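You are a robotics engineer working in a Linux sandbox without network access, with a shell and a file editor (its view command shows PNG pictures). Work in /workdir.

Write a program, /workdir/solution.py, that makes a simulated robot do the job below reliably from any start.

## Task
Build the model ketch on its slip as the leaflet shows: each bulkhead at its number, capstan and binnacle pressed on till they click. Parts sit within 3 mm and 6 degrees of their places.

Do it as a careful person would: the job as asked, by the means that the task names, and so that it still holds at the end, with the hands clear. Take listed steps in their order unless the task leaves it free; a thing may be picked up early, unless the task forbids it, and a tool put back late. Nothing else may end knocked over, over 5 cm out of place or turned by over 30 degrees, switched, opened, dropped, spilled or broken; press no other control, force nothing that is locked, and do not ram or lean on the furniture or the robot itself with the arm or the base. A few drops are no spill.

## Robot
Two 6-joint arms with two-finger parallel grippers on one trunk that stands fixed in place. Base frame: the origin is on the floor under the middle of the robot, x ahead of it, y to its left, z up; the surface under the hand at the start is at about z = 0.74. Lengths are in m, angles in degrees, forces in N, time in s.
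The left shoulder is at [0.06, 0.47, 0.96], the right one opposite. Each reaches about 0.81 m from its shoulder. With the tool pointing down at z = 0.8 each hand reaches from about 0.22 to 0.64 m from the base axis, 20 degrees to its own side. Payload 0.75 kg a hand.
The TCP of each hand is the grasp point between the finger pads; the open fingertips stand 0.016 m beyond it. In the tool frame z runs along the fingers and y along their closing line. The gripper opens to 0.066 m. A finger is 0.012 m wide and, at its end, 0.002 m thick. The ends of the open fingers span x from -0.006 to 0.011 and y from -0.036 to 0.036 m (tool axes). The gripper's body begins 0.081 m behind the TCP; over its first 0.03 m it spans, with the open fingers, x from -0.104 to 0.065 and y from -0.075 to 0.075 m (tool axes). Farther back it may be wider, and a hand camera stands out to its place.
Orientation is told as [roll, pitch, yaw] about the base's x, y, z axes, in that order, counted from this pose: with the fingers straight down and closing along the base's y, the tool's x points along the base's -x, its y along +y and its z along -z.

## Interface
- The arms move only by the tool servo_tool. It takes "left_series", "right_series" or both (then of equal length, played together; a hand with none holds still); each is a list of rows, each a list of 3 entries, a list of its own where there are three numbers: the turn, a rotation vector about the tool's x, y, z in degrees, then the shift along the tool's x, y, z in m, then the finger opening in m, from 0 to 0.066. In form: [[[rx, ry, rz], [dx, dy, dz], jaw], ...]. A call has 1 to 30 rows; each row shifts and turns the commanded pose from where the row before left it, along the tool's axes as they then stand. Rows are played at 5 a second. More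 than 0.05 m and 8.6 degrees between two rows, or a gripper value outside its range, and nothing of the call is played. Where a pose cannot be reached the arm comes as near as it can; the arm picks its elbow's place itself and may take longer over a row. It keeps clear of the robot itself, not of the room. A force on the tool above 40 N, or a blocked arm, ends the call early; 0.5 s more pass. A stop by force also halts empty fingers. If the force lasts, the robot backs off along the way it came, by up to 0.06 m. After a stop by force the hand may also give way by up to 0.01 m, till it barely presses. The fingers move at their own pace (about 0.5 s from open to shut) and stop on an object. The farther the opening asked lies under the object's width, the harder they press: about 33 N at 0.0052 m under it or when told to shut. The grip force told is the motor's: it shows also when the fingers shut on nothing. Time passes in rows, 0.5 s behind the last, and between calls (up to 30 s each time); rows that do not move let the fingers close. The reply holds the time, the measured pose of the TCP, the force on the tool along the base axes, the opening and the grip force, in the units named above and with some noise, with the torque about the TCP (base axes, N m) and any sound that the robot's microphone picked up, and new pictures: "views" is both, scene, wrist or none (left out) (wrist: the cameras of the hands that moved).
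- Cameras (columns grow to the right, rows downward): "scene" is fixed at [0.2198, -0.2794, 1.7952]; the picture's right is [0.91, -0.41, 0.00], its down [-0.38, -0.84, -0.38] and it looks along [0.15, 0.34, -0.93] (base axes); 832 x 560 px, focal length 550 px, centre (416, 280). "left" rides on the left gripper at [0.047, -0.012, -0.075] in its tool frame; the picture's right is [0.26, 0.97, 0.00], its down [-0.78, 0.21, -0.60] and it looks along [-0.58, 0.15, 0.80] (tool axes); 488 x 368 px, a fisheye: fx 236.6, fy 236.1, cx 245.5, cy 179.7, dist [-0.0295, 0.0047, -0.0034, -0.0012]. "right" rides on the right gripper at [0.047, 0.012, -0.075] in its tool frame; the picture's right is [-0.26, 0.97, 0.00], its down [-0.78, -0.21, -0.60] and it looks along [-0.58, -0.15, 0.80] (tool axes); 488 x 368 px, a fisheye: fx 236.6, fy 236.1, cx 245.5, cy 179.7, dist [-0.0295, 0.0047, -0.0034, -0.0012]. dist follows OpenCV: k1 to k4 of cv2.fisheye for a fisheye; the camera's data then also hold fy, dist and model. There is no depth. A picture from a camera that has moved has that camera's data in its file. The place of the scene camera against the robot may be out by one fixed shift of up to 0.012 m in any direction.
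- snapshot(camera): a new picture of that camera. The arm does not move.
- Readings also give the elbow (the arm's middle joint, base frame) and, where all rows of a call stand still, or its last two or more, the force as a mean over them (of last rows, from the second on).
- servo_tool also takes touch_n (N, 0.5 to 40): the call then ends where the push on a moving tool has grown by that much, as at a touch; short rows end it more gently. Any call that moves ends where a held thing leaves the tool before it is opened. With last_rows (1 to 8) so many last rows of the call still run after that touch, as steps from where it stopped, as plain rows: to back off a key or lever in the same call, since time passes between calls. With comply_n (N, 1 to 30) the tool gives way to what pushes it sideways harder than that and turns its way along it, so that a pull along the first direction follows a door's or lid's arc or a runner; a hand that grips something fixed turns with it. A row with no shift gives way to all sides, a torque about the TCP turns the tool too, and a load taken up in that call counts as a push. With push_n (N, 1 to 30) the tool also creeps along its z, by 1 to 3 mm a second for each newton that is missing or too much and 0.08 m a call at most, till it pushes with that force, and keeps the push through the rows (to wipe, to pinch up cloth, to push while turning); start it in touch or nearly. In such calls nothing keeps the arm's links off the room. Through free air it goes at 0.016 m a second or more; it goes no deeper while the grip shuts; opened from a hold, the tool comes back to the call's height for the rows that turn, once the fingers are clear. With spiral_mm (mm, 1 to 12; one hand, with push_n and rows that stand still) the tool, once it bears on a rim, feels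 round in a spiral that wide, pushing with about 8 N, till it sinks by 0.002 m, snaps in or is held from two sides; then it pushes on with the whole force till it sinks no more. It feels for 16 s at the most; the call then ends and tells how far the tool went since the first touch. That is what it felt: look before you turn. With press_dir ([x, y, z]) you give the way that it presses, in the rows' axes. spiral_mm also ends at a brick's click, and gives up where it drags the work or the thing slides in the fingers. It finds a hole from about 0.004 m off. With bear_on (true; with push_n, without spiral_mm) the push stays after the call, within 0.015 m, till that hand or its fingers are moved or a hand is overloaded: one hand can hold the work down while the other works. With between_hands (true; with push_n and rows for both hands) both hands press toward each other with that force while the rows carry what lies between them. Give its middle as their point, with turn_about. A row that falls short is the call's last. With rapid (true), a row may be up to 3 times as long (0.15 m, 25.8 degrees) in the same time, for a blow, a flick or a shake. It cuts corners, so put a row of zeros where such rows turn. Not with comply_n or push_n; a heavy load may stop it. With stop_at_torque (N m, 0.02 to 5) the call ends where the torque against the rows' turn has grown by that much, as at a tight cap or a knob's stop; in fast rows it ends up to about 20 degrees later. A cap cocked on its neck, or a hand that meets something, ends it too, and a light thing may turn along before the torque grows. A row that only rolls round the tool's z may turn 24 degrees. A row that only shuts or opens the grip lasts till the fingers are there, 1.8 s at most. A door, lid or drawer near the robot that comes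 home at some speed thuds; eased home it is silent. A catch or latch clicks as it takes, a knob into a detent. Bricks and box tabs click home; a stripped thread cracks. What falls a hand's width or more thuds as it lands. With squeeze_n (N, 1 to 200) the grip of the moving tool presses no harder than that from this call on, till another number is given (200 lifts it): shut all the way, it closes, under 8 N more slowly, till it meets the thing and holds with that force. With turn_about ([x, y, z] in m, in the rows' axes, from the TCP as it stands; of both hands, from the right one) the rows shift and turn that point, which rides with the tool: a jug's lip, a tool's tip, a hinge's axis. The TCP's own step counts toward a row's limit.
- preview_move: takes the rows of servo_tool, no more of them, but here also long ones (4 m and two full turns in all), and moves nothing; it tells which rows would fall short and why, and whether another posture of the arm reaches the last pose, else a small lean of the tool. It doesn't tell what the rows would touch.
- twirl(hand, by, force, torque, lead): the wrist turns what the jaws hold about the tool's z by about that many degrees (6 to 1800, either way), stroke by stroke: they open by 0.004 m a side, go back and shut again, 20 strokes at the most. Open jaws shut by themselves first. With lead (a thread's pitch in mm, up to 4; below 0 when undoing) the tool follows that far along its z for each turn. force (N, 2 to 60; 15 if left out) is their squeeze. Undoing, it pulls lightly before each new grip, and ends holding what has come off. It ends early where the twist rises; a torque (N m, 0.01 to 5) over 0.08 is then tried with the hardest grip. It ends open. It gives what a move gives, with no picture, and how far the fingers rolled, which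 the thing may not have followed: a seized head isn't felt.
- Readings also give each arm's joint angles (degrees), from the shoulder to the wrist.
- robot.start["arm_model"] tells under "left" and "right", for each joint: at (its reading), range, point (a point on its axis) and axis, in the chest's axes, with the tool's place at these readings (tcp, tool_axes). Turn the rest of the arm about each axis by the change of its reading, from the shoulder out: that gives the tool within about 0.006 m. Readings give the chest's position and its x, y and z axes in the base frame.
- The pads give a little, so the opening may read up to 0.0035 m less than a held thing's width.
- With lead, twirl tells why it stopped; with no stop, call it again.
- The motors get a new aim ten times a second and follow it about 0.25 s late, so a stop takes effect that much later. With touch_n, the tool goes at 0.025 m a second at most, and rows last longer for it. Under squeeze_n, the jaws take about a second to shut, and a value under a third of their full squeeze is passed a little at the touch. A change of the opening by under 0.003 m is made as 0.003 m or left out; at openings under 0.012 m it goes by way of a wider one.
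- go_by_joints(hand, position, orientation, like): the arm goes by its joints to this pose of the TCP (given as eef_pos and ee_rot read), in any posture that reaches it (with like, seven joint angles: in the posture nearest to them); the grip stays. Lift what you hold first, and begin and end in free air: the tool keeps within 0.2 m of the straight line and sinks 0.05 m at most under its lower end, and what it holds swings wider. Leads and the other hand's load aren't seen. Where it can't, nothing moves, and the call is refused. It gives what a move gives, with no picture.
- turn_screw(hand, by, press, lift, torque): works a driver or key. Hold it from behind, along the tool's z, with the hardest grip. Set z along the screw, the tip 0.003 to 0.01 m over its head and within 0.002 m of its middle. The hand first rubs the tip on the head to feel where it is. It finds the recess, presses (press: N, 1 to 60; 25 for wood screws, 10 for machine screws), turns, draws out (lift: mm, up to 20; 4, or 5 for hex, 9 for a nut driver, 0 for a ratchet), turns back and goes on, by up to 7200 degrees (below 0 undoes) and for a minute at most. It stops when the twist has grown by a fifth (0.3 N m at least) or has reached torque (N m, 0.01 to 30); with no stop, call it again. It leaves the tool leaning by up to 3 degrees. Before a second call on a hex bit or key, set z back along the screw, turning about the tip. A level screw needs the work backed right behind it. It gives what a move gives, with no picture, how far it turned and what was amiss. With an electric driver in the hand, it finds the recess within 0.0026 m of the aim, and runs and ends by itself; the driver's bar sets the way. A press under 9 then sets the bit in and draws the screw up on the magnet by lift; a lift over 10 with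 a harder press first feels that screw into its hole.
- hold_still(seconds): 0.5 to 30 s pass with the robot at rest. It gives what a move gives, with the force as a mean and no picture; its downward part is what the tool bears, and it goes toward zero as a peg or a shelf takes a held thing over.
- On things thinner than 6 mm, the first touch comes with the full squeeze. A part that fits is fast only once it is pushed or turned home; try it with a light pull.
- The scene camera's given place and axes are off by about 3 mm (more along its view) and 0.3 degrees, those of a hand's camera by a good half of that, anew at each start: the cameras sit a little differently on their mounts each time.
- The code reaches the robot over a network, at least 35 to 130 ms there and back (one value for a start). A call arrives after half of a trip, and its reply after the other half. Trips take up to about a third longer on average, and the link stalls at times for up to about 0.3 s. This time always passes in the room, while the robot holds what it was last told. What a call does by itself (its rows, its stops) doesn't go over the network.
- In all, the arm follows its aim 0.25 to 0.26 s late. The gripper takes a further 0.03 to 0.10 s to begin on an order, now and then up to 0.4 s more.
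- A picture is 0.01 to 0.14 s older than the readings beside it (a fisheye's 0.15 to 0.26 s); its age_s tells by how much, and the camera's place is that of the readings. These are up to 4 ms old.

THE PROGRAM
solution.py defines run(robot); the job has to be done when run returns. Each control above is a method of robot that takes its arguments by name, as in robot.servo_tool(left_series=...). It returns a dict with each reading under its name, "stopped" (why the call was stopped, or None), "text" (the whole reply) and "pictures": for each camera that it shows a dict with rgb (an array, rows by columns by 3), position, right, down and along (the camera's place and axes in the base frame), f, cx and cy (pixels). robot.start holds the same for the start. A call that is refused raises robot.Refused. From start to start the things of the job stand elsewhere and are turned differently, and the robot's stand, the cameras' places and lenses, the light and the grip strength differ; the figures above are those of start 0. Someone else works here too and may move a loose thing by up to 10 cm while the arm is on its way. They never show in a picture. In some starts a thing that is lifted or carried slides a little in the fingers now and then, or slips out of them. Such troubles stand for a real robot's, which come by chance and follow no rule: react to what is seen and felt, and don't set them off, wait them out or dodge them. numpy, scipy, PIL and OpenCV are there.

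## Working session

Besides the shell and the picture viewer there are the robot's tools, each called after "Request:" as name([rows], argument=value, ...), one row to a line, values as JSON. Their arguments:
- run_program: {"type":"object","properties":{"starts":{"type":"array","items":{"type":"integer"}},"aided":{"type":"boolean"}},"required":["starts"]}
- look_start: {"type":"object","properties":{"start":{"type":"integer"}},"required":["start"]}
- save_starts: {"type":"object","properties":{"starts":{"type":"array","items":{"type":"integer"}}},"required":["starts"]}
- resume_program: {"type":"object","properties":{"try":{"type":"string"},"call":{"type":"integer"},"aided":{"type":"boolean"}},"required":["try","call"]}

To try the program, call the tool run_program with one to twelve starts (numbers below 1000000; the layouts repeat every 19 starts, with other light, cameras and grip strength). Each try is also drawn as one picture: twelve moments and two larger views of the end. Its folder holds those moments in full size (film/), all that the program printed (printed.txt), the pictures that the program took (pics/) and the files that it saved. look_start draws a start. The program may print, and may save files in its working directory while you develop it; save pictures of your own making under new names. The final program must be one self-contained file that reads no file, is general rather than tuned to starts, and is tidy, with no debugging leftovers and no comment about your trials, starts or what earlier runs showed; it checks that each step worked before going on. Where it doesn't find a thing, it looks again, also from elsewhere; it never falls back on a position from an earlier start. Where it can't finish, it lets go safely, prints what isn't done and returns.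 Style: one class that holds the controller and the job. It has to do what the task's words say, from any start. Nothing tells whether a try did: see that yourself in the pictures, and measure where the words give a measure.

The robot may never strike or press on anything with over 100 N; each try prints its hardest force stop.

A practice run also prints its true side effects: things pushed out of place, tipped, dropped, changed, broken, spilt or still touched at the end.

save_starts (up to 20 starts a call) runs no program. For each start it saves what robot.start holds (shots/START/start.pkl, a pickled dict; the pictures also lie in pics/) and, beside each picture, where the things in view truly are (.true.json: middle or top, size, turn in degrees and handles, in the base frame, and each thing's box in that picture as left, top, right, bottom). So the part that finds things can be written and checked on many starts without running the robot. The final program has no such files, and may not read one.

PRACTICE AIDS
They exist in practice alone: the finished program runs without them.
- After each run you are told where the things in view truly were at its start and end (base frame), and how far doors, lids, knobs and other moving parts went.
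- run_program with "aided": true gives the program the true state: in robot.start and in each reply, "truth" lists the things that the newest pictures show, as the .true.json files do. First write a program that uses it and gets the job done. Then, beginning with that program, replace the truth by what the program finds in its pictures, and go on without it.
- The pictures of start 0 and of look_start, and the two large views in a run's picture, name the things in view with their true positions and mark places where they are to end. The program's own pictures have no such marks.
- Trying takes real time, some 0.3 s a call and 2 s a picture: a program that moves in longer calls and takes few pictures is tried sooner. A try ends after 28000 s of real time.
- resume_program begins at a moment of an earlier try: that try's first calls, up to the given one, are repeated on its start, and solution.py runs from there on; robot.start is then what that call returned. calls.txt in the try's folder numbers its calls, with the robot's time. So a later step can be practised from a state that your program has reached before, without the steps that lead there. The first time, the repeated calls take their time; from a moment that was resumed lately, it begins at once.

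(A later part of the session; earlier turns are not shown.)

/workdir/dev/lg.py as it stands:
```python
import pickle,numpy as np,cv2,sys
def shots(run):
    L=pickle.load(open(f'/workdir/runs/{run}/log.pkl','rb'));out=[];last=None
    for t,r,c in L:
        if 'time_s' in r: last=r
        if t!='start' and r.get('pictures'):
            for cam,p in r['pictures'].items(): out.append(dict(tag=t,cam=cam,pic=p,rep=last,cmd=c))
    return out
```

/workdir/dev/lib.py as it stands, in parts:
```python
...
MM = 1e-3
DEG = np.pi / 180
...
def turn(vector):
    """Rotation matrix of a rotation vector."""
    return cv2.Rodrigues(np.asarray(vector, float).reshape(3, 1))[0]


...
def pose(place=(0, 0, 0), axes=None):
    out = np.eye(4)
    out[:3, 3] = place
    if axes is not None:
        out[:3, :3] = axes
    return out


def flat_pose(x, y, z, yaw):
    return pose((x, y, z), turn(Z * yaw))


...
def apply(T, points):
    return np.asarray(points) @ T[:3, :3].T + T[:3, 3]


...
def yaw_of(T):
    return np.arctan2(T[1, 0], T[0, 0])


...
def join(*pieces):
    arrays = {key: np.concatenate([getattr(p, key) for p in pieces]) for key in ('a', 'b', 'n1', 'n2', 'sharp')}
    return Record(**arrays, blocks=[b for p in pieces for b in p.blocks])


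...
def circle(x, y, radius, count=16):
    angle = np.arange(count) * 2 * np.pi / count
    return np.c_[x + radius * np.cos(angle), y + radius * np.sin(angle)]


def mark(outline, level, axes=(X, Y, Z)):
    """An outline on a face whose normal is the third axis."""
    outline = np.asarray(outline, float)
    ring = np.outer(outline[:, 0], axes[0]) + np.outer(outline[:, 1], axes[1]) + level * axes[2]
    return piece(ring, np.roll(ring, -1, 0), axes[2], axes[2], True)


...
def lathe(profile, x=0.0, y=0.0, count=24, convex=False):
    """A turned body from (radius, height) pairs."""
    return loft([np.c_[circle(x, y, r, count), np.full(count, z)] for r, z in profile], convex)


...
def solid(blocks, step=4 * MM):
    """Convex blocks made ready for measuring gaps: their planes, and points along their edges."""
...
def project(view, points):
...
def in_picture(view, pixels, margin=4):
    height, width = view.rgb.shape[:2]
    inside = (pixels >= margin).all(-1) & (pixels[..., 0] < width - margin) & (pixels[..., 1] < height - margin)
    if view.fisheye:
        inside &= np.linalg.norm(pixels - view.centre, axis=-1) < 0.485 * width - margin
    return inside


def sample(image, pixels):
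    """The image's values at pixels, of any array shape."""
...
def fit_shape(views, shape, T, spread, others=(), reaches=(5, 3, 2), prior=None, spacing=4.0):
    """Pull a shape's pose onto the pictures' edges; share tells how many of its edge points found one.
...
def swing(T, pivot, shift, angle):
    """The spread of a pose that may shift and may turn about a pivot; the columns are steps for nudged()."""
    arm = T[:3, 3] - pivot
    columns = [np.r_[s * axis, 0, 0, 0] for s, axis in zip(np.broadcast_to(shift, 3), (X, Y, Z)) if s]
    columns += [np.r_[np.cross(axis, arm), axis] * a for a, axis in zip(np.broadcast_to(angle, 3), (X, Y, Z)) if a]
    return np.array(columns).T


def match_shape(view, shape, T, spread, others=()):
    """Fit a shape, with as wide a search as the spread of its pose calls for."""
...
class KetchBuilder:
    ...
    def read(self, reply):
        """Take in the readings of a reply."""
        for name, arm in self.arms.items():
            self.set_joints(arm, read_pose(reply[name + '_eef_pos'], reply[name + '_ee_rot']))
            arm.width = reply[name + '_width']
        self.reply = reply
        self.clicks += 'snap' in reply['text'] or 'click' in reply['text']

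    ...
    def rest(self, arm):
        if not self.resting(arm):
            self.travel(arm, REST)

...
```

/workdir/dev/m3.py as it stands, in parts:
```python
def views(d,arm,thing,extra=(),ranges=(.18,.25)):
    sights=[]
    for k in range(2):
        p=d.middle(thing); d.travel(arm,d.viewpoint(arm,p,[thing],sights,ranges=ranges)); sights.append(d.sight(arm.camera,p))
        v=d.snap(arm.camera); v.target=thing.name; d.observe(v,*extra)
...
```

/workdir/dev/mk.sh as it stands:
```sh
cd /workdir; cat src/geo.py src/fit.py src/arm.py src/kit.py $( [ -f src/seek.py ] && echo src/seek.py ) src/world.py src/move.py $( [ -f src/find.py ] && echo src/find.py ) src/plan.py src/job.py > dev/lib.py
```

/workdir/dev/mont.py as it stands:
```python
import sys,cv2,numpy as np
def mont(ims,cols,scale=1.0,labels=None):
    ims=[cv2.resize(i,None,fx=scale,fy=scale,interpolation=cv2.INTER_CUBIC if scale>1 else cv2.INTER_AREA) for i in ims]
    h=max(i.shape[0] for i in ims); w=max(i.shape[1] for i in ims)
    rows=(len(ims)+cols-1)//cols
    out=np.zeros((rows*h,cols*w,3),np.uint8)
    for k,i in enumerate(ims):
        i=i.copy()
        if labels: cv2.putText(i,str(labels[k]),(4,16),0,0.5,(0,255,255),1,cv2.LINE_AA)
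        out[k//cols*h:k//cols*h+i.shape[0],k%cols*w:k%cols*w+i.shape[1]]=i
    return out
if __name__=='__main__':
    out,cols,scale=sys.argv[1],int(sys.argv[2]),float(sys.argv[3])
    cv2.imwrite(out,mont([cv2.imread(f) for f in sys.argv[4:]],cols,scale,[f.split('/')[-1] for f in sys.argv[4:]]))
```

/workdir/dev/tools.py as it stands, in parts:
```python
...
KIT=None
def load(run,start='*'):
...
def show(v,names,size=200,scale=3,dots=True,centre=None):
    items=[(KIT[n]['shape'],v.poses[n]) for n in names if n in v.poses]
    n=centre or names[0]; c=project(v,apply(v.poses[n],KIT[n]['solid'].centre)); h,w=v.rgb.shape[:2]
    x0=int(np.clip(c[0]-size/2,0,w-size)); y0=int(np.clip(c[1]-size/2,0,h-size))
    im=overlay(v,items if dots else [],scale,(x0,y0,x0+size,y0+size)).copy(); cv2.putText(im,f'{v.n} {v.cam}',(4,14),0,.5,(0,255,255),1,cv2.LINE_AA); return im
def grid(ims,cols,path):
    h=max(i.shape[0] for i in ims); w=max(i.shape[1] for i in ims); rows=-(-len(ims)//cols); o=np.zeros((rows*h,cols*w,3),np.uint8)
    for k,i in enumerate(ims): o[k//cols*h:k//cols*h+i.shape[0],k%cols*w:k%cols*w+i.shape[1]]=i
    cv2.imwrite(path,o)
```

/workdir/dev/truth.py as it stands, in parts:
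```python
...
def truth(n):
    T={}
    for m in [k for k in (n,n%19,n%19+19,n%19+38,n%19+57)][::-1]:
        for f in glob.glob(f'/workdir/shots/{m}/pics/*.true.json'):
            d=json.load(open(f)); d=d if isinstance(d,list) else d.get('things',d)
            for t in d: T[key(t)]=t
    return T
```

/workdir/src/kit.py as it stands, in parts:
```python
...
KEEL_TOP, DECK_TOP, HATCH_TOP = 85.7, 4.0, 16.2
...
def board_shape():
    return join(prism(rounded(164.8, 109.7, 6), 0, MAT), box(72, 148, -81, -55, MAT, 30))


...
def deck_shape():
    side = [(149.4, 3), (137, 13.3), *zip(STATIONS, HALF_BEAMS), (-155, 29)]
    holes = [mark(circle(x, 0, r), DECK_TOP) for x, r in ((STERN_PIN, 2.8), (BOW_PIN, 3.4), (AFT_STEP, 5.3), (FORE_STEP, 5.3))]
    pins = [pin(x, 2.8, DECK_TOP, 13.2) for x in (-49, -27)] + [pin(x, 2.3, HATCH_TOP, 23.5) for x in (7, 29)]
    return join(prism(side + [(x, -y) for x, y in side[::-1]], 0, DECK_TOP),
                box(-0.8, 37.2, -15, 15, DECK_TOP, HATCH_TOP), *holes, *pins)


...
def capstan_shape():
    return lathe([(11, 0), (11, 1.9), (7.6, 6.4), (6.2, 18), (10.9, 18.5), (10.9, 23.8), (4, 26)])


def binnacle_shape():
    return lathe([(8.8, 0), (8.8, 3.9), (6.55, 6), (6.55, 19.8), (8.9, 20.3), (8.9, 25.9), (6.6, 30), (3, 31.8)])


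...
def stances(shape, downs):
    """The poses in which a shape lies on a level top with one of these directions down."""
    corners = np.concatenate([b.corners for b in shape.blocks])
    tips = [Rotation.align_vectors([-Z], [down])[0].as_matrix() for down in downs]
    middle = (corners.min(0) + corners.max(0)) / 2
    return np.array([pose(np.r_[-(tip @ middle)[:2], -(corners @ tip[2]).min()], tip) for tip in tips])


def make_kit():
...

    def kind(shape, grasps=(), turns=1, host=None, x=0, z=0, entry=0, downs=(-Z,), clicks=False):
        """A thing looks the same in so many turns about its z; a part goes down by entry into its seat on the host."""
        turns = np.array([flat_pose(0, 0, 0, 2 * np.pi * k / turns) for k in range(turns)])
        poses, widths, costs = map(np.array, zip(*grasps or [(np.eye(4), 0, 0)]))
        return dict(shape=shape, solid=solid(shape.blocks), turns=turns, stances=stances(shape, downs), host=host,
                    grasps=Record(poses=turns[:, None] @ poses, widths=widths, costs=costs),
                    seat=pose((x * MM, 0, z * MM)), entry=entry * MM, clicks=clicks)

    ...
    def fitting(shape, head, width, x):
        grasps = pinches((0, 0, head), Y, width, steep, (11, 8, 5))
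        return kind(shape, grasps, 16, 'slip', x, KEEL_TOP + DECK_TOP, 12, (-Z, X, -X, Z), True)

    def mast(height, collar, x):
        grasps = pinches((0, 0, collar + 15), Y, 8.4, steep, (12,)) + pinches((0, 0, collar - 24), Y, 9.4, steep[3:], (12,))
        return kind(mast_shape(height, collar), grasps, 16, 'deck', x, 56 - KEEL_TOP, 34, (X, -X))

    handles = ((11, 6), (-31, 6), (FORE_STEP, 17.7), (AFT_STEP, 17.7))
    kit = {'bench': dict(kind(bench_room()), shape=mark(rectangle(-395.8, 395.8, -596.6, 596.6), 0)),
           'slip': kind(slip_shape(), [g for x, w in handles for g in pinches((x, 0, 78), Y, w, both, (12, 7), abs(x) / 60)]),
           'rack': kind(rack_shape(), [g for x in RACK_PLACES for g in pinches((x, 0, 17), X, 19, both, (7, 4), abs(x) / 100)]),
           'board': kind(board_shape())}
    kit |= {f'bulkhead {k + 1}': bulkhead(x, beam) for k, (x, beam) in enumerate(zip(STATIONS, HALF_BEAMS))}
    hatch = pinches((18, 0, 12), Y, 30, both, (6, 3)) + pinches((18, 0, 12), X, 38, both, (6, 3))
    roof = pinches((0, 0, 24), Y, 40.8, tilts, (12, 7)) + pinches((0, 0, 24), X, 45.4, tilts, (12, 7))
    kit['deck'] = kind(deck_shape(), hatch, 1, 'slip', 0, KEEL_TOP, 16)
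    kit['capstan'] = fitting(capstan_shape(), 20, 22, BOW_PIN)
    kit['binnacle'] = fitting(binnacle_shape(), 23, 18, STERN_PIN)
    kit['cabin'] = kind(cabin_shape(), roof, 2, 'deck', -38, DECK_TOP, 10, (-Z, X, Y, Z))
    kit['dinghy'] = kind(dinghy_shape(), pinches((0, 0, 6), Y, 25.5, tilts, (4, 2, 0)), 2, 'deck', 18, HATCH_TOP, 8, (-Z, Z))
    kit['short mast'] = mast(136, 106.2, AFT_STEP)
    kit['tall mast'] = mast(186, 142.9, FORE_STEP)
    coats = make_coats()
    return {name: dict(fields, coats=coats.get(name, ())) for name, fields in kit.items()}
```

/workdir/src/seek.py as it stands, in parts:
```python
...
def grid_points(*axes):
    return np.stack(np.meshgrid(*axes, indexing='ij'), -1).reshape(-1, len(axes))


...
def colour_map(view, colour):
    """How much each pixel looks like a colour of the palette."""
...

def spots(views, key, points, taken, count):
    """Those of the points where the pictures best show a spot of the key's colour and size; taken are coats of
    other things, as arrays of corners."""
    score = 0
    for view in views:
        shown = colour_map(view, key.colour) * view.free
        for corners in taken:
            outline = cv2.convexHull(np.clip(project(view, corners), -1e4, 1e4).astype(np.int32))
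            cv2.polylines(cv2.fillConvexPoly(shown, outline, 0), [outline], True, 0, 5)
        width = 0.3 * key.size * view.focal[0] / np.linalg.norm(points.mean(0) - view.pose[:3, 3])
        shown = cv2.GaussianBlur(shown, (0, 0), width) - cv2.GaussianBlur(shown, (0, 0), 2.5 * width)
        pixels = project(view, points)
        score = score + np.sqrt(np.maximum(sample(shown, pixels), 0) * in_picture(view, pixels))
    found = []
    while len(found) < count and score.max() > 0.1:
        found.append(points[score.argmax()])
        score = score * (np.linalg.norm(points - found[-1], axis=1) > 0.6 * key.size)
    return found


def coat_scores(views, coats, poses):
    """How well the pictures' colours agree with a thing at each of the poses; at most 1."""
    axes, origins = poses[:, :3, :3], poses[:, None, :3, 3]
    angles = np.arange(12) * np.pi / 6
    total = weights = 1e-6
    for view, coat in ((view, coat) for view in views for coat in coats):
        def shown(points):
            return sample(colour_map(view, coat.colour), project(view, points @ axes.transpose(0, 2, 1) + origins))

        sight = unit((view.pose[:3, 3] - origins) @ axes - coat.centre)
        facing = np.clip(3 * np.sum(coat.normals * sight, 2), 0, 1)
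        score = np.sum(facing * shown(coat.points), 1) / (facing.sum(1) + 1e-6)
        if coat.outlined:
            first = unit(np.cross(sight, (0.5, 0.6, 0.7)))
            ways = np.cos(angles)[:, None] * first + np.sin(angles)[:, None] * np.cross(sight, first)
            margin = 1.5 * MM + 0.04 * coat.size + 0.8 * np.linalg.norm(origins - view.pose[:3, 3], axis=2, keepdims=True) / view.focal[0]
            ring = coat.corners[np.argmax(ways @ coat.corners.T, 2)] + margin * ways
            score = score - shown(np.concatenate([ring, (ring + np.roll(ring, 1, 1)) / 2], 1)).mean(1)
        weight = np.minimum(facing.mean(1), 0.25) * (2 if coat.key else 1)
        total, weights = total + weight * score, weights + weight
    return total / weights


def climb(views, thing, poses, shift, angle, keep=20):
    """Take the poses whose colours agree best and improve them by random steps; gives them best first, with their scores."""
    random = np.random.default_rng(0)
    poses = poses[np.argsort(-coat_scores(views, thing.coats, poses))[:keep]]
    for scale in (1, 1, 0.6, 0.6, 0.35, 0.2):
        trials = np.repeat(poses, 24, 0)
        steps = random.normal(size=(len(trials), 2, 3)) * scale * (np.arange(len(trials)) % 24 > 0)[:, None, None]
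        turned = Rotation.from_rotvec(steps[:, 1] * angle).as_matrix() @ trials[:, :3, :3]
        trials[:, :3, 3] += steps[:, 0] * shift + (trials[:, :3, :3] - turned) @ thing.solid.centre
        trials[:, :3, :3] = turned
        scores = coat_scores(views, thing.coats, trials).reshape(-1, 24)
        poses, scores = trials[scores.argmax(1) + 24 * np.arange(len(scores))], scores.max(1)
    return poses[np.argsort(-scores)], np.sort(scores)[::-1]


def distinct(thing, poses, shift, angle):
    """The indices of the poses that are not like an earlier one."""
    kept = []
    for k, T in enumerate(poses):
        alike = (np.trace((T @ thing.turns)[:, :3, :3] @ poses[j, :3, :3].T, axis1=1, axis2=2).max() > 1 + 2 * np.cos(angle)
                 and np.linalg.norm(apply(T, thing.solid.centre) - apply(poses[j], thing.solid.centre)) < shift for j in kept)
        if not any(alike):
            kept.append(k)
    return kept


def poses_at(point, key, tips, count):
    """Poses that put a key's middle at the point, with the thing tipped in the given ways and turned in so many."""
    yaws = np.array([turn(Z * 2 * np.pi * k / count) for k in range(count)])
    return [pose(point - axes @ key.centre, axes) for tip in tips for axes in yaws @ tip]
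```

View /workdir/v/c.png

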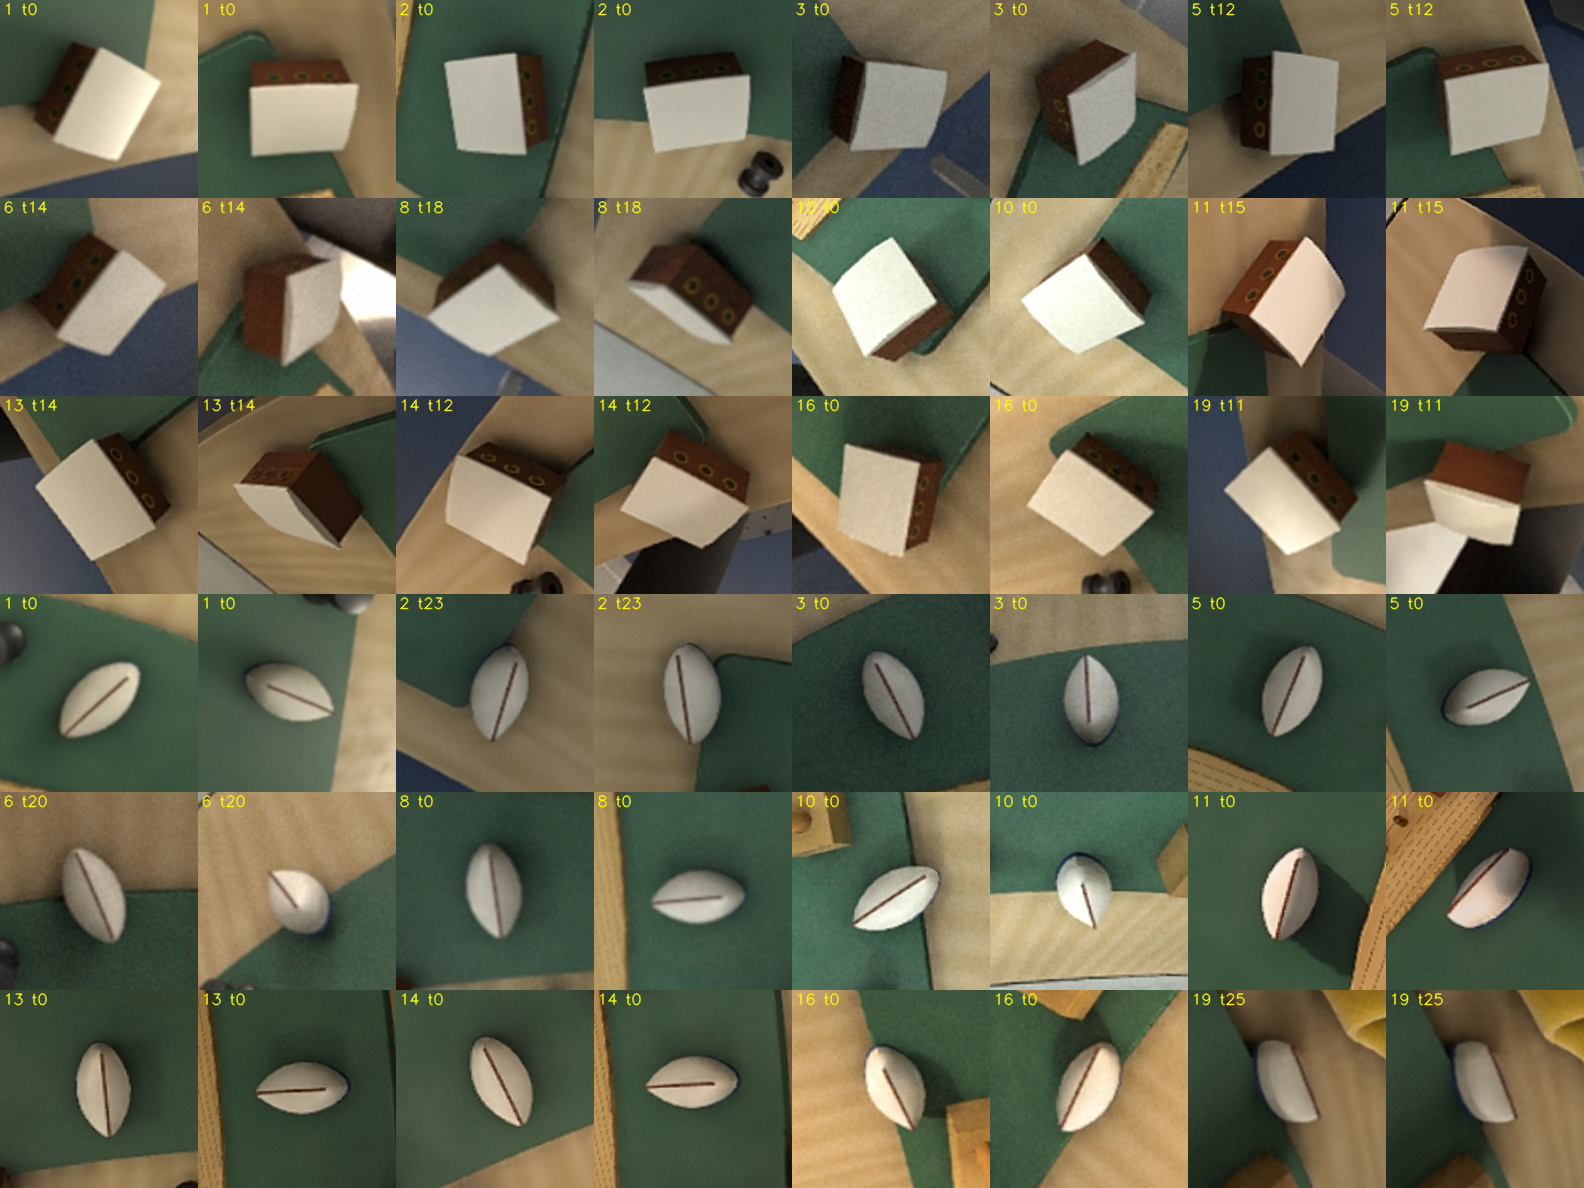

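```bash
cd /workdir && python3 - <<'EOF'
s=open('src/seek.py').read()
a=s.index("def spots("); b=s.index("def coat_scores(")
s=s[:a]+'''def spots(views, key, points, taken, count):
    """Those of the points where the pictures best show a spot of the key's colour and size; taken are coats of
    other things, as arrays of corners."""
    score = 0
    for view in views:
        shown = colour_map(view, key.colour) * view.free
        for corners in taken:
            outline = cv2.convexHull(np.clip(project(view, corners), -1e4, 1e4).astype(np.int32))
            cv2.polylines(cv2.fillConvexPoly(shown, outline, 0), [outline], True, 0, 5)
        width = 0.3 * key.size * view.focal[0] / np.linalg.norm(points.mean(0) - view.pose[:3, 3])
        shown = cv2.GaussianBlur(shown, (0, 0), width) - key.outlined * (key.size < 0.1) * cv2.GaussianBlur(shown, (0, 0), 2.5 * width)
        pixels = project(view, points)
        score = score + np.sqrt(np.maximum(sample(shown, pixels), 0) * in_picture(view, pixels))
    found = []
    while len(found) < count and score.max() > 0.1:
        found.append(points[score.argmax()])
        score = score * (np.linalg.norm(points - found[-1], axis=1) > min(0.6 * key.size, 0.03))
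    return found


'''+s[b:]
a=s.index("def climb("); b=s.index("def distinct(")
s=s[:a]+'''def scatter(thing, poses, spread, random):
    """The poses, each shifted and turned about the thing's middle by a random step of the spread."""
    steps, out = random.normal(size=(len(poses), spread.shape[1])) @ spread.T, poses.copy()
    out[:, :3, :3] = Rotation.from_rotvec(steps[:, 3:]).as_matrix() @ poses[:, :3, :3]
    out[:, :3, 3] += steps[:, :3] + (poses - out)[:, :3, :3] @ thing.solid.centre
    return out


def climb(views, thing, poses, spread, keep):
    """Take the poses whose colours agree best and improve them by random steps; gives them best first, with their scores."""
    random = np.random.default_rng(0)
    poses = poses[np.argsort(-coat_scores(views, thing.coats, poses))[:keep]]
    for scale in (1, 1, 0.6, 0.6, 0.35, 0.2):
        trials = scatter(thing, np.repeat(poses, 24, 0), scale * spread, random)
        trials[::24] = poses
        scores = coat_scores(views, thing.coats, trials).reshape(-1, 24)
        poses, scores = trials[scores.argmax(1) + 24 * np.arange(len(scores))], scores.max(1)
    return poses[np.argsort(-scores)], np.sort(scores)[::-1]


'''+s[b:]
s+='''

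def play_of(shift, angle):
    """A spread of shifts along the base's axes and turns about them."""
    return swing(np.eye(4), np.zeros(3), shift, angle)


def recognise(views, thing, poses, spread, others, count=6):
    """Search for a thing from many poses, first by its colours and then by its edges; gives the best fit."""
    poses, _ = climb(views, thing, np.array(poses), spread, 4 * count)
    poses = poses[distinct(thing, poses, 3 * MM, 12 * DEG)[:count]]
    if thing.twin is not None:
        poses = np.r_[poses, poses[:count // 2] @ thing.twin]
    fits = []
    for T in poses:
        about = spread.copy()
        about[:3] += np.cross(spread[3:].T, -T[:3, :3] @ thing.solid.centre).T
        if len(views) == 1:
            fits.append(match_shape(views[0], thing.shape, T, about / 2, others))
        else:
            fits.append(fit_shape(views, thing.shape, T, about, others, (7, 5, 3, 2), spacing=2.5))
    for fit, score in zip(fits, coat_scores(views, thing.coats, np.array([fit.pose for fit in fits]))):
        fit.score = score
    return max(fits, key=lambda fit: fit.merit + 0.5 * fit.score)
'''
open('src/seek.py','w').write(s)
s=open('src/kit.py').read()
s=s.replace("downs=(-Z,), clicks=False):","downs=(-Z,), clicks=False, twin=None):")
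s=s.replace('''a part goes down by entry into its seat on the host."""''','''a part goes down by entry into its seat on the host.
        Turned over by twin, it looks much the same."""''')
s=s.replace("entry=entry * MM, clicks=clicks)","entry=entry * MM, clicks=clicks, twin=twin)")
s=s.replace("12, (-Z, X, -X, Z), True)","12, (-Z, X, -X, Z), True,\n                    pose(Z * shape.a[:, 2].max(), turn(X * np.pi)))")
s=s.replace("'board': kind(board_shape())}","'board': kind(board_shape(), twin=flat_pose(0, 0, 0, np.pi))}")
s=s.replace("(-Z, X, Y, Z))","(-Z, X, Y, Z), twin=flat_pose(0, 0, 0, np.pi / 2))")
s=s.replace("kind(deck_shape(), hatch, 1, 'slip', 0, KEEL_TOP, 16)","kind(deck_shape(), hatch, 1, 'slip', 0, KEEL_TOP, 16, twin=flat_pose(36 * MM, 0, 0, np.pi))")
s=s.replace("""    return lathe([(11, 0), (11, 1.9), (7.6, 6.4), (6.2, 18), (10.9, 18.5), (10.9, 23.8), (4, 26)])""","""    return join(lathe([(11, 0), (11, 1.9), (7.6, 6.4), (6.2, 18), (10.9, 18.5), (10.9, 23.8), (4, 26)]),
                mark(circle(0, 0, 2.9), 0, (Y, X, -Z)))""")
s=s.replace("""    return lathe([(8.8, 0), (8.8, 3.9), (6.55, 6), (6.55, 19.8), (8.9, 20.3), (8.9, 25.9), (6.6, 30), (3, 31.8)])""","""    return join(lathe([(8.8, 0), (8.8, 3.9), (6.55, 6), (6.55, 19.8), (8.9, 20.3), (8.9, 25.9), (6.6, 30), (3, 31.8)]),
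                mark(circle(0, 0, 2.7), 0, (Y, X, -Z)))""")
open('src/kit.py','w').write(s)
EOF
sh dev/mk.sh; cat > dev/t2.py <<'EOF'
import sys; sys.path[:0]=['/workdir/dev']
from tools import *
np.set_printoptions(precision=1)
def sphere(n):
    k=np.arange(n)+.5; z=1-2*k/n; a=k*2.39996; return np.c_[np.sqrt(1-z*z)*np.cos(a),np.sqrt(1-z*z)*np.sin(a),z]
OUT={}
for name in sys.argv[1:]:
  ims=[]
  for s in (1,2,3,5,6,8,10,11,13,14,16,19):
    V=[v for v in load(16,s) if getattr(v,'target','')==name]; th=Record(**__import__('tools').KIT[name]); t=V[0].truth[name]; t0=time.time()
    key=th.coats[0]; c=np.array(t['centre'])+[.006,-.005,0]; g=np.arange(-.024,.025,.003)
    pts=grid_points(g,g,np.arange(.746,.79,.003))+c*(1,1,0)
    tips=[turn(X*a*DEG) for a in range(0,181,30)] if len(th.turns)>2 else list(th.stances[:,:3,:3])
    poses=[T for p in spots(V,key,pts,[],2) for T in poses_at(p,key,tips,16)]
    others=[(__import__('tools').KIT[n]['shape'],V[0].poses[n]) for n in('board','deck','short mast','tall mast')]
    f=recognise(V,th,poses,play_of(2*MM,12*DEG),others)
    e=apply(f.pose,th.solid.centre)-t['centre']
    print(s,name,'share %.2f/%d score %.2f'%(f.share,f.count,f.score),e/MM,'tilt %.0f true %s'%(np.arccos(f.pose[2,2])/DEG,t.get('tilt')),'yaw %.0f %s'%(yaw_of(f.pose)/DEG,t['yaw']),'%.1fs'%(time.time()-t0))
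    OUT[name,s]=f.pose
    for v in V: v.poses[name]=f.pose; ims.append(show(v,[name],100,2))
  grid(ims,8,f'v/{name}.png')
  pickle.dump(OUT,open(f'/tmp/{name}.pkl','wb'))
EOF
python3 dev/t2.py capstan binnacle & python3 dev/t2.py cabin dinghy > /tmp/o2; wait; cat /tmp/o2
```

```text
1 capstan share 0.30/114 score 0.67 [ 0.4 -0.   5.2] tilt 47 true 0 yaw -175 -122.0 0.3s
2 capstan share 0.48/109 score 0.61 [-1.3  0.1  4.3] tilt 52 true 90 yaw -170 -5.0 0.3s
3 capstan share 0.41/116 score 0.64 [-2.2  4.3  5.7] tilt 45 true 0 yaw 20 167.0 0.3s
5 capstan share 0.38/139 score 0.54 [-1.3  0.1  1.2] tilt 10 true 90 yaw -56 1.0 0.3s
6 capstan share 0.72/140 score 0.61 [2.4 0.2 0.2] tilt 1 true 0 yaw -42 -91.0 0.3s
8 capstan share 0.39/122 score 0.54 [-2.1 -0.2  1.9] tilt 27 true 90 yaw 20 12.0 0.3s
10 capstan share 0.41/113 score 0.62 [-3.7  0.9  3.8] tilt 37 true 0 yaw -100 138.0 0.3s
11 capstan share 0.64/153 score 0.55 [ 2.6  3.8 -0.6] tilt 89 true 90 yaw 169 169.0 0.3s
13 capstan share 0.37/103 score 0.65 [ 1.6 -3.4  5.5] tilt 49 true 0 yaw 150 -77.0 0.3s
14 capstan share 0.36/112 score 0.61 [4.9 1.7 6.3] tilt 44 true 90 yaw 157 -14.0 0.3s
16 capstan share 0.41/139 score 0.53 [-1.1  1.9  3.1] tilt 15 true 90 yaw -77 174.0 0.3s
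19 capstan share 0.48/122 score 0.65 [2.3 2.9 1.2] tilt 15 true 0 yaw -95 -90.0 0.3s
1 binnacle share 0.56/89 score 0.39 [-0.3  0.   7.8] tilt 18 true 125 yaw -118 -92.0 0.3s
2 binnacle share 0.44/104 score 0.36 [-0.3 -2.2  5.6] tilt 42 true 90 yaw -103 -15.0 0.3s
3 binnacle share 0.87/101 score 0.37 [-1.4  2.1 -0.4] tilt 89 true 88 yaw 90 -86.0 0.3s
5 binnacle share 0.73/90 score 0.51 [-1.1  0.  -0.1] tilt 132 true 126 yaw -177 -79.0 0.3s
6 binnacle share 0.55/111 score 0.39 [ 0.8 -3.9  9.8] tilt 8 true 126 yaw -43 -61.0 0.3s
8 binnacle share 0.76/88 score 0.51 [-2.3  1.  -0.4] tilt 115 true 112 yaw -148 -70.0 0.3s
10 binnacle share 0.46/141 score 0.38 [-5.3  0.8  1.2] tilt 112 true 90 yaw -130 -34.0 0.3s
11 binnacle share 0.43/90 score 0.26 [ 5.8  1.7 -0.4] tilt 68 true 88 yaw -81 -86.0 0.3s
13 binnacle share 0.48/121 score 0.41 [ 2.5 -2.6 -0.3] tilt 143 true 65 yaw 71 -74.0 0.3s
14 binnacle share 0.47/142 score 0.32 [6.3 2.5 3.8] tilt 89 true 90 yaw -3 -179.0 0.3s
16 binnacle share 0.44/134 score 0.34 [2.2 4.1 0.2] tilt 108 true 90 yaw 121 -157.0 0.3s
19 binnacle share 0.48/86 score 0.18 [2.9 3.9 7. ] tilt 42 true 0 yaw 28 -90.0 0.3s
1 cabin share 0.61/261 score 0.45 [ 1.   3.5 -1.2] tilt 1 true 0 yaw -24 -25.0 0.4s
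2 cabin share 0.62/222 score 0.47 [ 0.3 -0.8 -2.4] tilt 1 true 0 yaw 20 -160.0 0.4s
3 cabin share 0.63/266 score 0.50 [ 0.7  1.9 -1.5] tilt 1 true 0 yaw -137 43.0 0.4s
5 cabin share 0.62/256 score 0.50 [-1.5 -1.2 -2.3] tilt 13 true 12 yaw 157 157.0 0.4s
6 cabin share 0.55/297 score 0.43 [ 1.3 -0.7 -1.6] tilt 15 true 14 yaw 130 -50.0 0.4s
8 cabin share 0.48/317 score 0.53 [-3.7  1.6 -2.6] tilt 16 true 18 yaw -21 -22.0 0.4s
10 cabin share 0.61/249 score 0.48 [-1.1 -0.7 -0.3] tilt 1 true 0 yaw -102 77.0 0.4s
11 cabin share 0.58/341 score 0.51 [ 0.9 -0.2 -1.7] tilt 16 true 15 yaw -146 -145.0 0.4s
13 cabin share 0.52/288 score 0.47 [ 0.4  0.1 -1.4] tilt 15 true 14 yaw -95 85.0 0.4s
14 cabin share 0.60/259 score 0.48 [ 4.3  1.1 -0.8] tilt 12 true 12 yaw -157 -157.0 0.4s
16 cabin share 0.67/229 score 0.45 [-0.9  2.9 -1.4] tilt 1 true 0 yaw 22 22.0 0.4s
19 cabin share 0.60/258 score 0.33 [2.6 3.7 0.6] tilt 10 true 11 yaw 132 -47.0 0.4s
1 dinghy share 0.71/178 score 0.71 [-0.8  0.6  3.9] tilt 29 true 0 yaw -119 64.0 0.2s
2 dinghy share 0.85/182 score 0.69 [-0.2 -2.5  0.6] tilt 25 true 23 yaw -168 -167.0 0.2s
3 dinghy share 0.77/127 score 0.74 [ 0.5  1.5 -7.2] tilt 169 true 0 yaw 90 -89.0 0.2s
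5 dinghy share 0.71/134 score 0.73 [-1.7 -1.6 -5.2] tilt 172 true 0 yaw 87 -91.0 0.2s
6 dinghy share 0.80/183 score 0.73 [3.5 0.6 1.5] tilt 22 true 20 yaw -71 -72.0 0.2s
8 dinghy share 0.66/117 score 0.78 [-1.6  0.9 -5.1] tilt 176 true 0 yaw 94 93.0 0.2s
10 dinghy share 0.71/185 score 0.69 [-2.8 -1.3  0.7] tilt 11 true 0 yaw 120 120.0 0.2s
11 dinghy share 0.81/190 score 0.51 [1.8 0.8 3.2] tilt 5 true 0 yaw 175 -5.0 0.2s
13 dinghy share 0.90/213 score 0.63 [ 1.1 -0.1  2. ] tilt 1 true 0 yaw 91 -89.0 0.2s
14 dinghy share 0.96/189 score 0.77 [4.4 3.  2.1] tilt 2 true 0 yaw -90 -90.0 0.2s
16 dinghy share 0.75/145 score 0.65 [ 0.5  2.9 -4.1] tilt 164 true 0 yaw 9 -171.0 0.2s
19 dinghy share 0.73/70 score 0.69 [ 0.2  0.2 -1.6] tilt 115 true 25 yaw -4 -90.0 0.2s
```

```bash
cd /workdir && python3 - <<'EOF'
s=open('src/seek.py').read()
a=s.index("def recognise(")
s=s[:a]+'''def recognise(views, thing, poses, spread, others):
    """Fit a thing's edges from each of the poses; gives the fit whose edges and colours agree best."""
    def ranked(starts, reaches, spacing):
        fits = []
        for T in starts:
            about = spread.copy()
            about[:3] += np.cross(spread[3:].T, -T[:3, :3] @ thing.solid.centre).T
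            fits.append(fit_shape(views, thing.shape, T, about, others, reaches, spacing=spacing))
        for fit, score in zip(fits, coat_scores(views, thing.coats, np.array([fit.pose for fit in fits]))):
            fit.score = score
        return sorted(fits, key=lambda fit: -fit.merit - 0.3 * fit.score)

    poses = np.array([fit.pose for fit in ranked(poses, (8, 5), 4.0)])
    poses = poses[distinct(thing, poses, 3 * MM, 10 * DEG)[:5]]
    if thing.twin is not None:
        poses = np.r_[poses, poses[:2] @ thing.twin]
    ranking = ranked(poses, (5, 3, 2, 2), 2.5)
    ranking[0].rest = ranking[1:]
    return ranking[0]
'''
open('src/seek.py','w').write(s)
s=open('dev/t2.py').read()
s=s.replace("    f=recognise(V,th,poses,play_of(2*MM,12*DEG),others)","""    poses,sc=climb(V,th,np.array(poses),play_of(2*MM,0),300); poses=poses[distinct(th,poses,6*MM,20*DEG)[:48]] if len(th.turns)<=2 else axes_distinct(poses)
    f=recognise(V,th,poses,play_of(3*MM,15*DEG),others)""")
s=s.replace("OUT={}","""def axes_distinct(P):
    k=[]
    for T in P:
        if all(T[:3,2]@Q[:3,2]<np.cos(25*DEG) for Q in k): k.append(T)
    return np.array(k[:48])
OUT={}""")
s=s.replace("'%.1fs'%(time.time()-t0))","'%.1fs'%(time.time()-t0),' '.join('%.2f/%.0f'%(g.merit,np.arccos(min(1,g.pose[:3,2]@f.pose[:3,2]))/DEG) for g in [f]+f.rest[:3]))")
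s=s.replace("spots(V,key,pts,[],2)","spots(V,key,pts,[],1)")
open('dev/t2.py','w').write(s)
EOF
sh dev/mk.sh; python3 dev/t2.py capstan binnacle & python3 dev/t2.py cabin dinghy > /tmp/o2; wait; cat /tmp/o2
```

```text
1 capstan share 0.58/135 score 0.56 [1.  3.1 0.6] tilt 1 true 0 yaw 100 -122.0 0.8s 0.54/0 0.38/179 0.37/13 0.35/19
2 capstan share 0.70/157 score 0.51 [ 2.  -0.2 -0.9] tilt 90 true 90 yaw -6 -5.0 0.8s 0.66/0 0.63/0 0.52/180 0.50/179
3 capstan share 0.76/135 score 0.55 [-0.1  1.7 -0.2] tilt 0 true 0 yaw 159 167.0 0.8s 0.71/0 0.70/0 0.68/0 0.53/180
5 capstan share 0.72/161 score 0.46 [-1.2 -1.7 -0.8] tilt 90 true 90 yaw 1 1.0 0.9s 0.68/0 0.68/0 0.59/179 0.58/179
6 capstan share 0.71/139 score 0.60 [2.4 0.2 0.1] tilt 1 true 0 yaw -47 -91.0 0.8s 0.66/0 0.64/1 0.50/179 0.48/180
8 capstan share 0.73/159 score 0.51 [-2.  -0.6 -0.8] tilt 89 true 90 yaw 12 12.0 0.8s 0.69/0 0.55/179 0.53/178 0.43/87
10 capstan share 0.79/135 score 0.51 [-2.5 -1.2  0.4] tilt 0 true 0 yaw 111 138.0 0.8s 0.74/0 0.59/1 0.57/179 0.40/85
11 capstan share 0.82/155 score 0.46 [ 2.2  1.5 -0.6] tilt 90 true 90 yaw 169 169.0 0.8s 0.77/0 0.60/179 0.49/2 0.41/83
13 capstan share 0.73/136 score 0.51 [ 1.5 -0.1 -0.3] tilt 1 true 0 yaw 93 -77.0 0.8s 0.68/0 0.69/1 0.67/0 0.53/180
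14 capstan share 0.68/160 score 0.50 [5.4 2.7 0.8] tilt 89 true 90 yaw -14 -14.0 0.8s 0.64/0 0.57/179 0.52/1 0.47/179
16 capstan share 0.72/157 score 0.41 [-1.   2.1 -0.3] tilt 89 true 90 yaw 174 174.0 0.8s 0.68/0 0.58/180 0.46/166 0.41/84
19 capstan share 0.60/142 score 0.57 [1.9 2.4 0.2] tilt 3 true 0 yaw 116 -90.0 0.8s 0.56/0 0.44/15 0.42/179 0.41/179
1 binnacle share 0.47/95 score 0.39 [0.5 1.3 7.1] tilt 19 true 125 yaw -155 -92.0 0.8s 0.42/0 0.37/22 0.38/140 0.34/162
2 binnacle share 0.47/99 score 0.34 [2.5 1.8 2.9] tilt 115 true 90 yaw 49 -15.0 0.8s 0.42/0 0.42/130 0.41/45 0.41/118
3 binnacle share 0.86/102 score 0.32 [-1.5  2.1 -0.2] tilt 89 true 88 yaw 90 -86.0 0.8s 0.78/0 0.50/31 0.45/40 0.45/140
5 binnacle share 0.63/127 score 0.48 [-0.7  1.8 -3.4] tilt 144 true 126 yaw 1 -79.0 0.8s 0.58/0 0.57/19 0.56/15 0.48/159
6 binnacle share 0.57/131 score 0.48 [ 5.   6.  -4.8] tilt 146 true 126 yaw -21 -61.0 0.8s 0.53/0 0.53/153 0.47/160 0.42/58
8 binnacle share 0.73/91 score 0.53 [-2.4  1.  -0.5] tilt 115 true 112 yaw -152 -70.0 0.8s 0.66/0 0.49/175 0.41/136 0.41/22
10 binnacle share 0.63/138 score 0.27 [-2.5 -0.9  0.4] tilt 89 true 90 yaw 55 -34.0 0.8s 0.58/0 0.46/85 0.39/36 0.37/30
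11 binnacle share 0.50/132 score 0.26 [ 2.1  1.5 -3.5] tilt 61 true 88 yaw 78 -86.0 0.8s 0.47/0 0.43/168 0.40/9 0.35/39
13 binnacle share 0.65/109 score 0.41 [ 2.2  0.1 -0.4] tilt 66 true 65 yaw -162 -74.0 0.8s 0.60/0 0.49/172 0.41/130 0.41/40
14 binnacle share 0.63/138 score 0.28 [4.8 4.9 0.4] tilt 93 true 90 yaw -8 -179.0 0.8s 0.58/0 0.44/165 0.34/32 0.32/145
16 binnacle share 0.72/104 score 0.20 [-1.2  2.1  0.7] tilt 90 true 90 yaw -69 -157.0 0.8s 0.66/0 0.40/27 0.41/161 0.32/171
19 binnacle share 0.52/86 score 0.19 [ 4.2 -0.8  2.6] tilt 40 true 0 yaw -155 -90.0 0.8s 0.47/0 0.39/112 0.37/163 0.36/24
1 cabin share 0.62/262 score 0.45 [ 1.   3.5 -1.1] tilt 1 true 0 yaw 156 -25.0 1.0s 0.60/0 0.40/6 0.36/83 0.30/87
2 cabin share 0.61/225 score 0.48 [ 0.3 -0.6 -2.2] tilt 0 true 0 yaw -160 -160.0 1.0s 0.58/0 0.41/6 0.40/76 0.37/81
3 cabin share 0.62/252 score 0.50 [ 0.8  1.5 -1.6] tilt 3 true 0 yaw -137 43.0 1.0s 0.59/0 0.53/6 0.49/5 0.43/5
5 cabin share 0.61/253 score 0.50 [-1.3 -0.6 -2.5] tilt 12 true 12 yaw 157 157.0 1.0s 0.59/0 0.59/0 0.47/6 0.38/4
6 cabin share 0.59/287 score 0.36 [ 2.1 -0.  -1.6] tilt 12 true 14 yaw 130 -50.0 1.0s 0.57/0 0.44/5 0.30/2 0.29/5
8 cabin share 0.48/315 score 0.53 [-3.5  1.7 -2.5] tilt 16 true 18 yaw -22 -22.0 1.0s 0.47/0 0.40/1 0.40/2 0.35/12
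10 cabin share 0.58/207 score 0.48 [-1.4  0.1 -1.6] tilt 1 true 0 yaw 77 77.0 0.9s 0.55/0 0.52/3 0.46/8 0.39/3
11 cabin share 0.57/341 score 0.49 [-0.2  1.3 -1.7] tilt 15 true 15 yaw -145 -145.0 1.0s 0.55/0 0.53/3 0.40/9 0.40/9
13 cabin share 0.56/272 score 0.46 [ 1.2 -0.2 -2.4] tilt 12 true 14 yaw -94 85.0 1.0s 0.54/0 0.42/9 0.39/5 0.38/7
14 cabin share 0.59/257 score 0.49 [ 4.4  0.8 -0.8] tilt 12 true 12 yaw 23 -157.0 1.0s 0.57/0 0.57/0 0.51/6 0.44/4
16 cabin share 0.67/229 score 0.45 [-0.9  3.  -1.4] tilt 1 true 0 yaw 22 22.0 0.9s 0.64/0 0.62/4 0.47/7 0.46/7
19 cabin share 0.47/254 score 0.34 [ 1.7  2.2 -0.6] tilt 8 true 11 yaw 133 -47.0 1.0s 0.45/0 0.38/6 0.37/2 0.32/3
1 dinghy share 0.71/218 score 0.67 [0.3 3.4 3.1] tilt 1 true 0 yaw -116 64.0 0.4s 0.68/0 0.67/0 0.67/1 0.57/174
2 dinghy share 0.86/200 score 0.67 [ 0.1 -2.5  0.8] tilt 23 true 23 yaw 12 -167.0 0.4s 0.82/0 0.71/165 0.67/156 0.65/161
3 dinghy share 0.92/211 score 0.79 [-0.   0.7  1.8] tilt 2 true 0 yaw -89 -89.0 0.4s 0.88/0 0.70/179 0.65/171 0.37/171
5 dinghy share 0.92/210 score 0.70 [-1.1 -1.5  2.5] tilt 2 true 0 yaw -91 -91.0 0.4s 0.88/0 0.73/177 0.66/16 0.43/178
6 dinghy share 0.90/199 score 0.74 [3.1 0.4 1.3] tilt 23 true 20 yaw 109 -72.0 0.4s 0.85/0 0.69/164 0.50/163 0.44/11
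8 dinghy share 0.78/213 score 0.75 [-1.6 -0.1  2.9] tilt 2 true 0 yaw -87 93.0 0.4s 0.74/0 0.59/175 0.59/169 0.31/177
10 dinghy share 0.81/178 score 0.66 [-2.3 -1.2  1.4] tilt 3 true 0 yaw -60 120.0 0.4s 0.77/0 0.63/168 0.43/170 0.31/175
11 dinghy share 0.74/184 score 0.51 [2.4 0.9 2.7] tilt 2 true 0 yaw -4 -5.0 0.4s 0.70/0 0.67/173 0.65/159 0.64/9
13 dinghy share 0.90/209 score 0.62 [ 1.2 -0.2  2.2] tilt 1 true 0 yaw 91 -89.0 0.4s 0.86/0 0.67/172 0.65/177 0.40/5
14 dinghy share 0.96/187 score 0.77 [4.4 2.9 2.2] tilt 1 true 0 yaw -90 -90.0 0.4s 0.91/0 0.73/178 0.36/14 0.35/175
16 dinghy share 0.96/196 score 0.59 [0.1 2.1 2.7] tilt 1 true 0 yaw -171 -171.0 0.4s 0.91/0 0.69/171 0.42/167 0.35/167
19 dinghy share 0.90/87 score 0.53 [  7.7  -6.2 -12.5] tilt 23 true 25 yaw -95 -90.0 0.5s 0.80/0 0.64/11 0.58/172 0.48/167
```

```bash
cd /workdir && cat > /tmp/a.py <<'EOF'
import sys; sys.path[:0]=['/workdir/dev']
from tools import *
name,col=sys.argv[1:3]; ims=[]
for s in (1,2,3,5,6,8,10,11,13,14,16,19):
    for v in load(16,s):
        if getattr(v,'target','')==name:
            t=v.truth[name]; c=project(v,np.array(t['centre'])); h=45; x0=int(np.clip(c[0]-h,0,488-2*h)); y0=int(np.clip(c[1]-h,0,368-2*h))
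            m=colour_map(v,col)[y0:y0+2*h,x0:x0+2*h]; tn=v.tones[y0:y0+2*h,x0:x0+2*h]
            im=np.dstack([m*255,np.clip(-tn[...,1]*300,0,255),np.clip(-tn[...,1]*300,0,255)]); im=np.hstack([np.dstack([m*255]*3),np.dstack([np.clip(-(tn[...,1]+.5*np.minimum(tn[...,0],0))*300,0,255)]*3)])
            ims.append(cv2.resize(im.astype(np.uint8),None,fx=1.3,fy=1.3))
grid(ims,6,'v/a.png')
EOF
python3 /tmp/a.py binnacle brass
```

```text
(no output)
```

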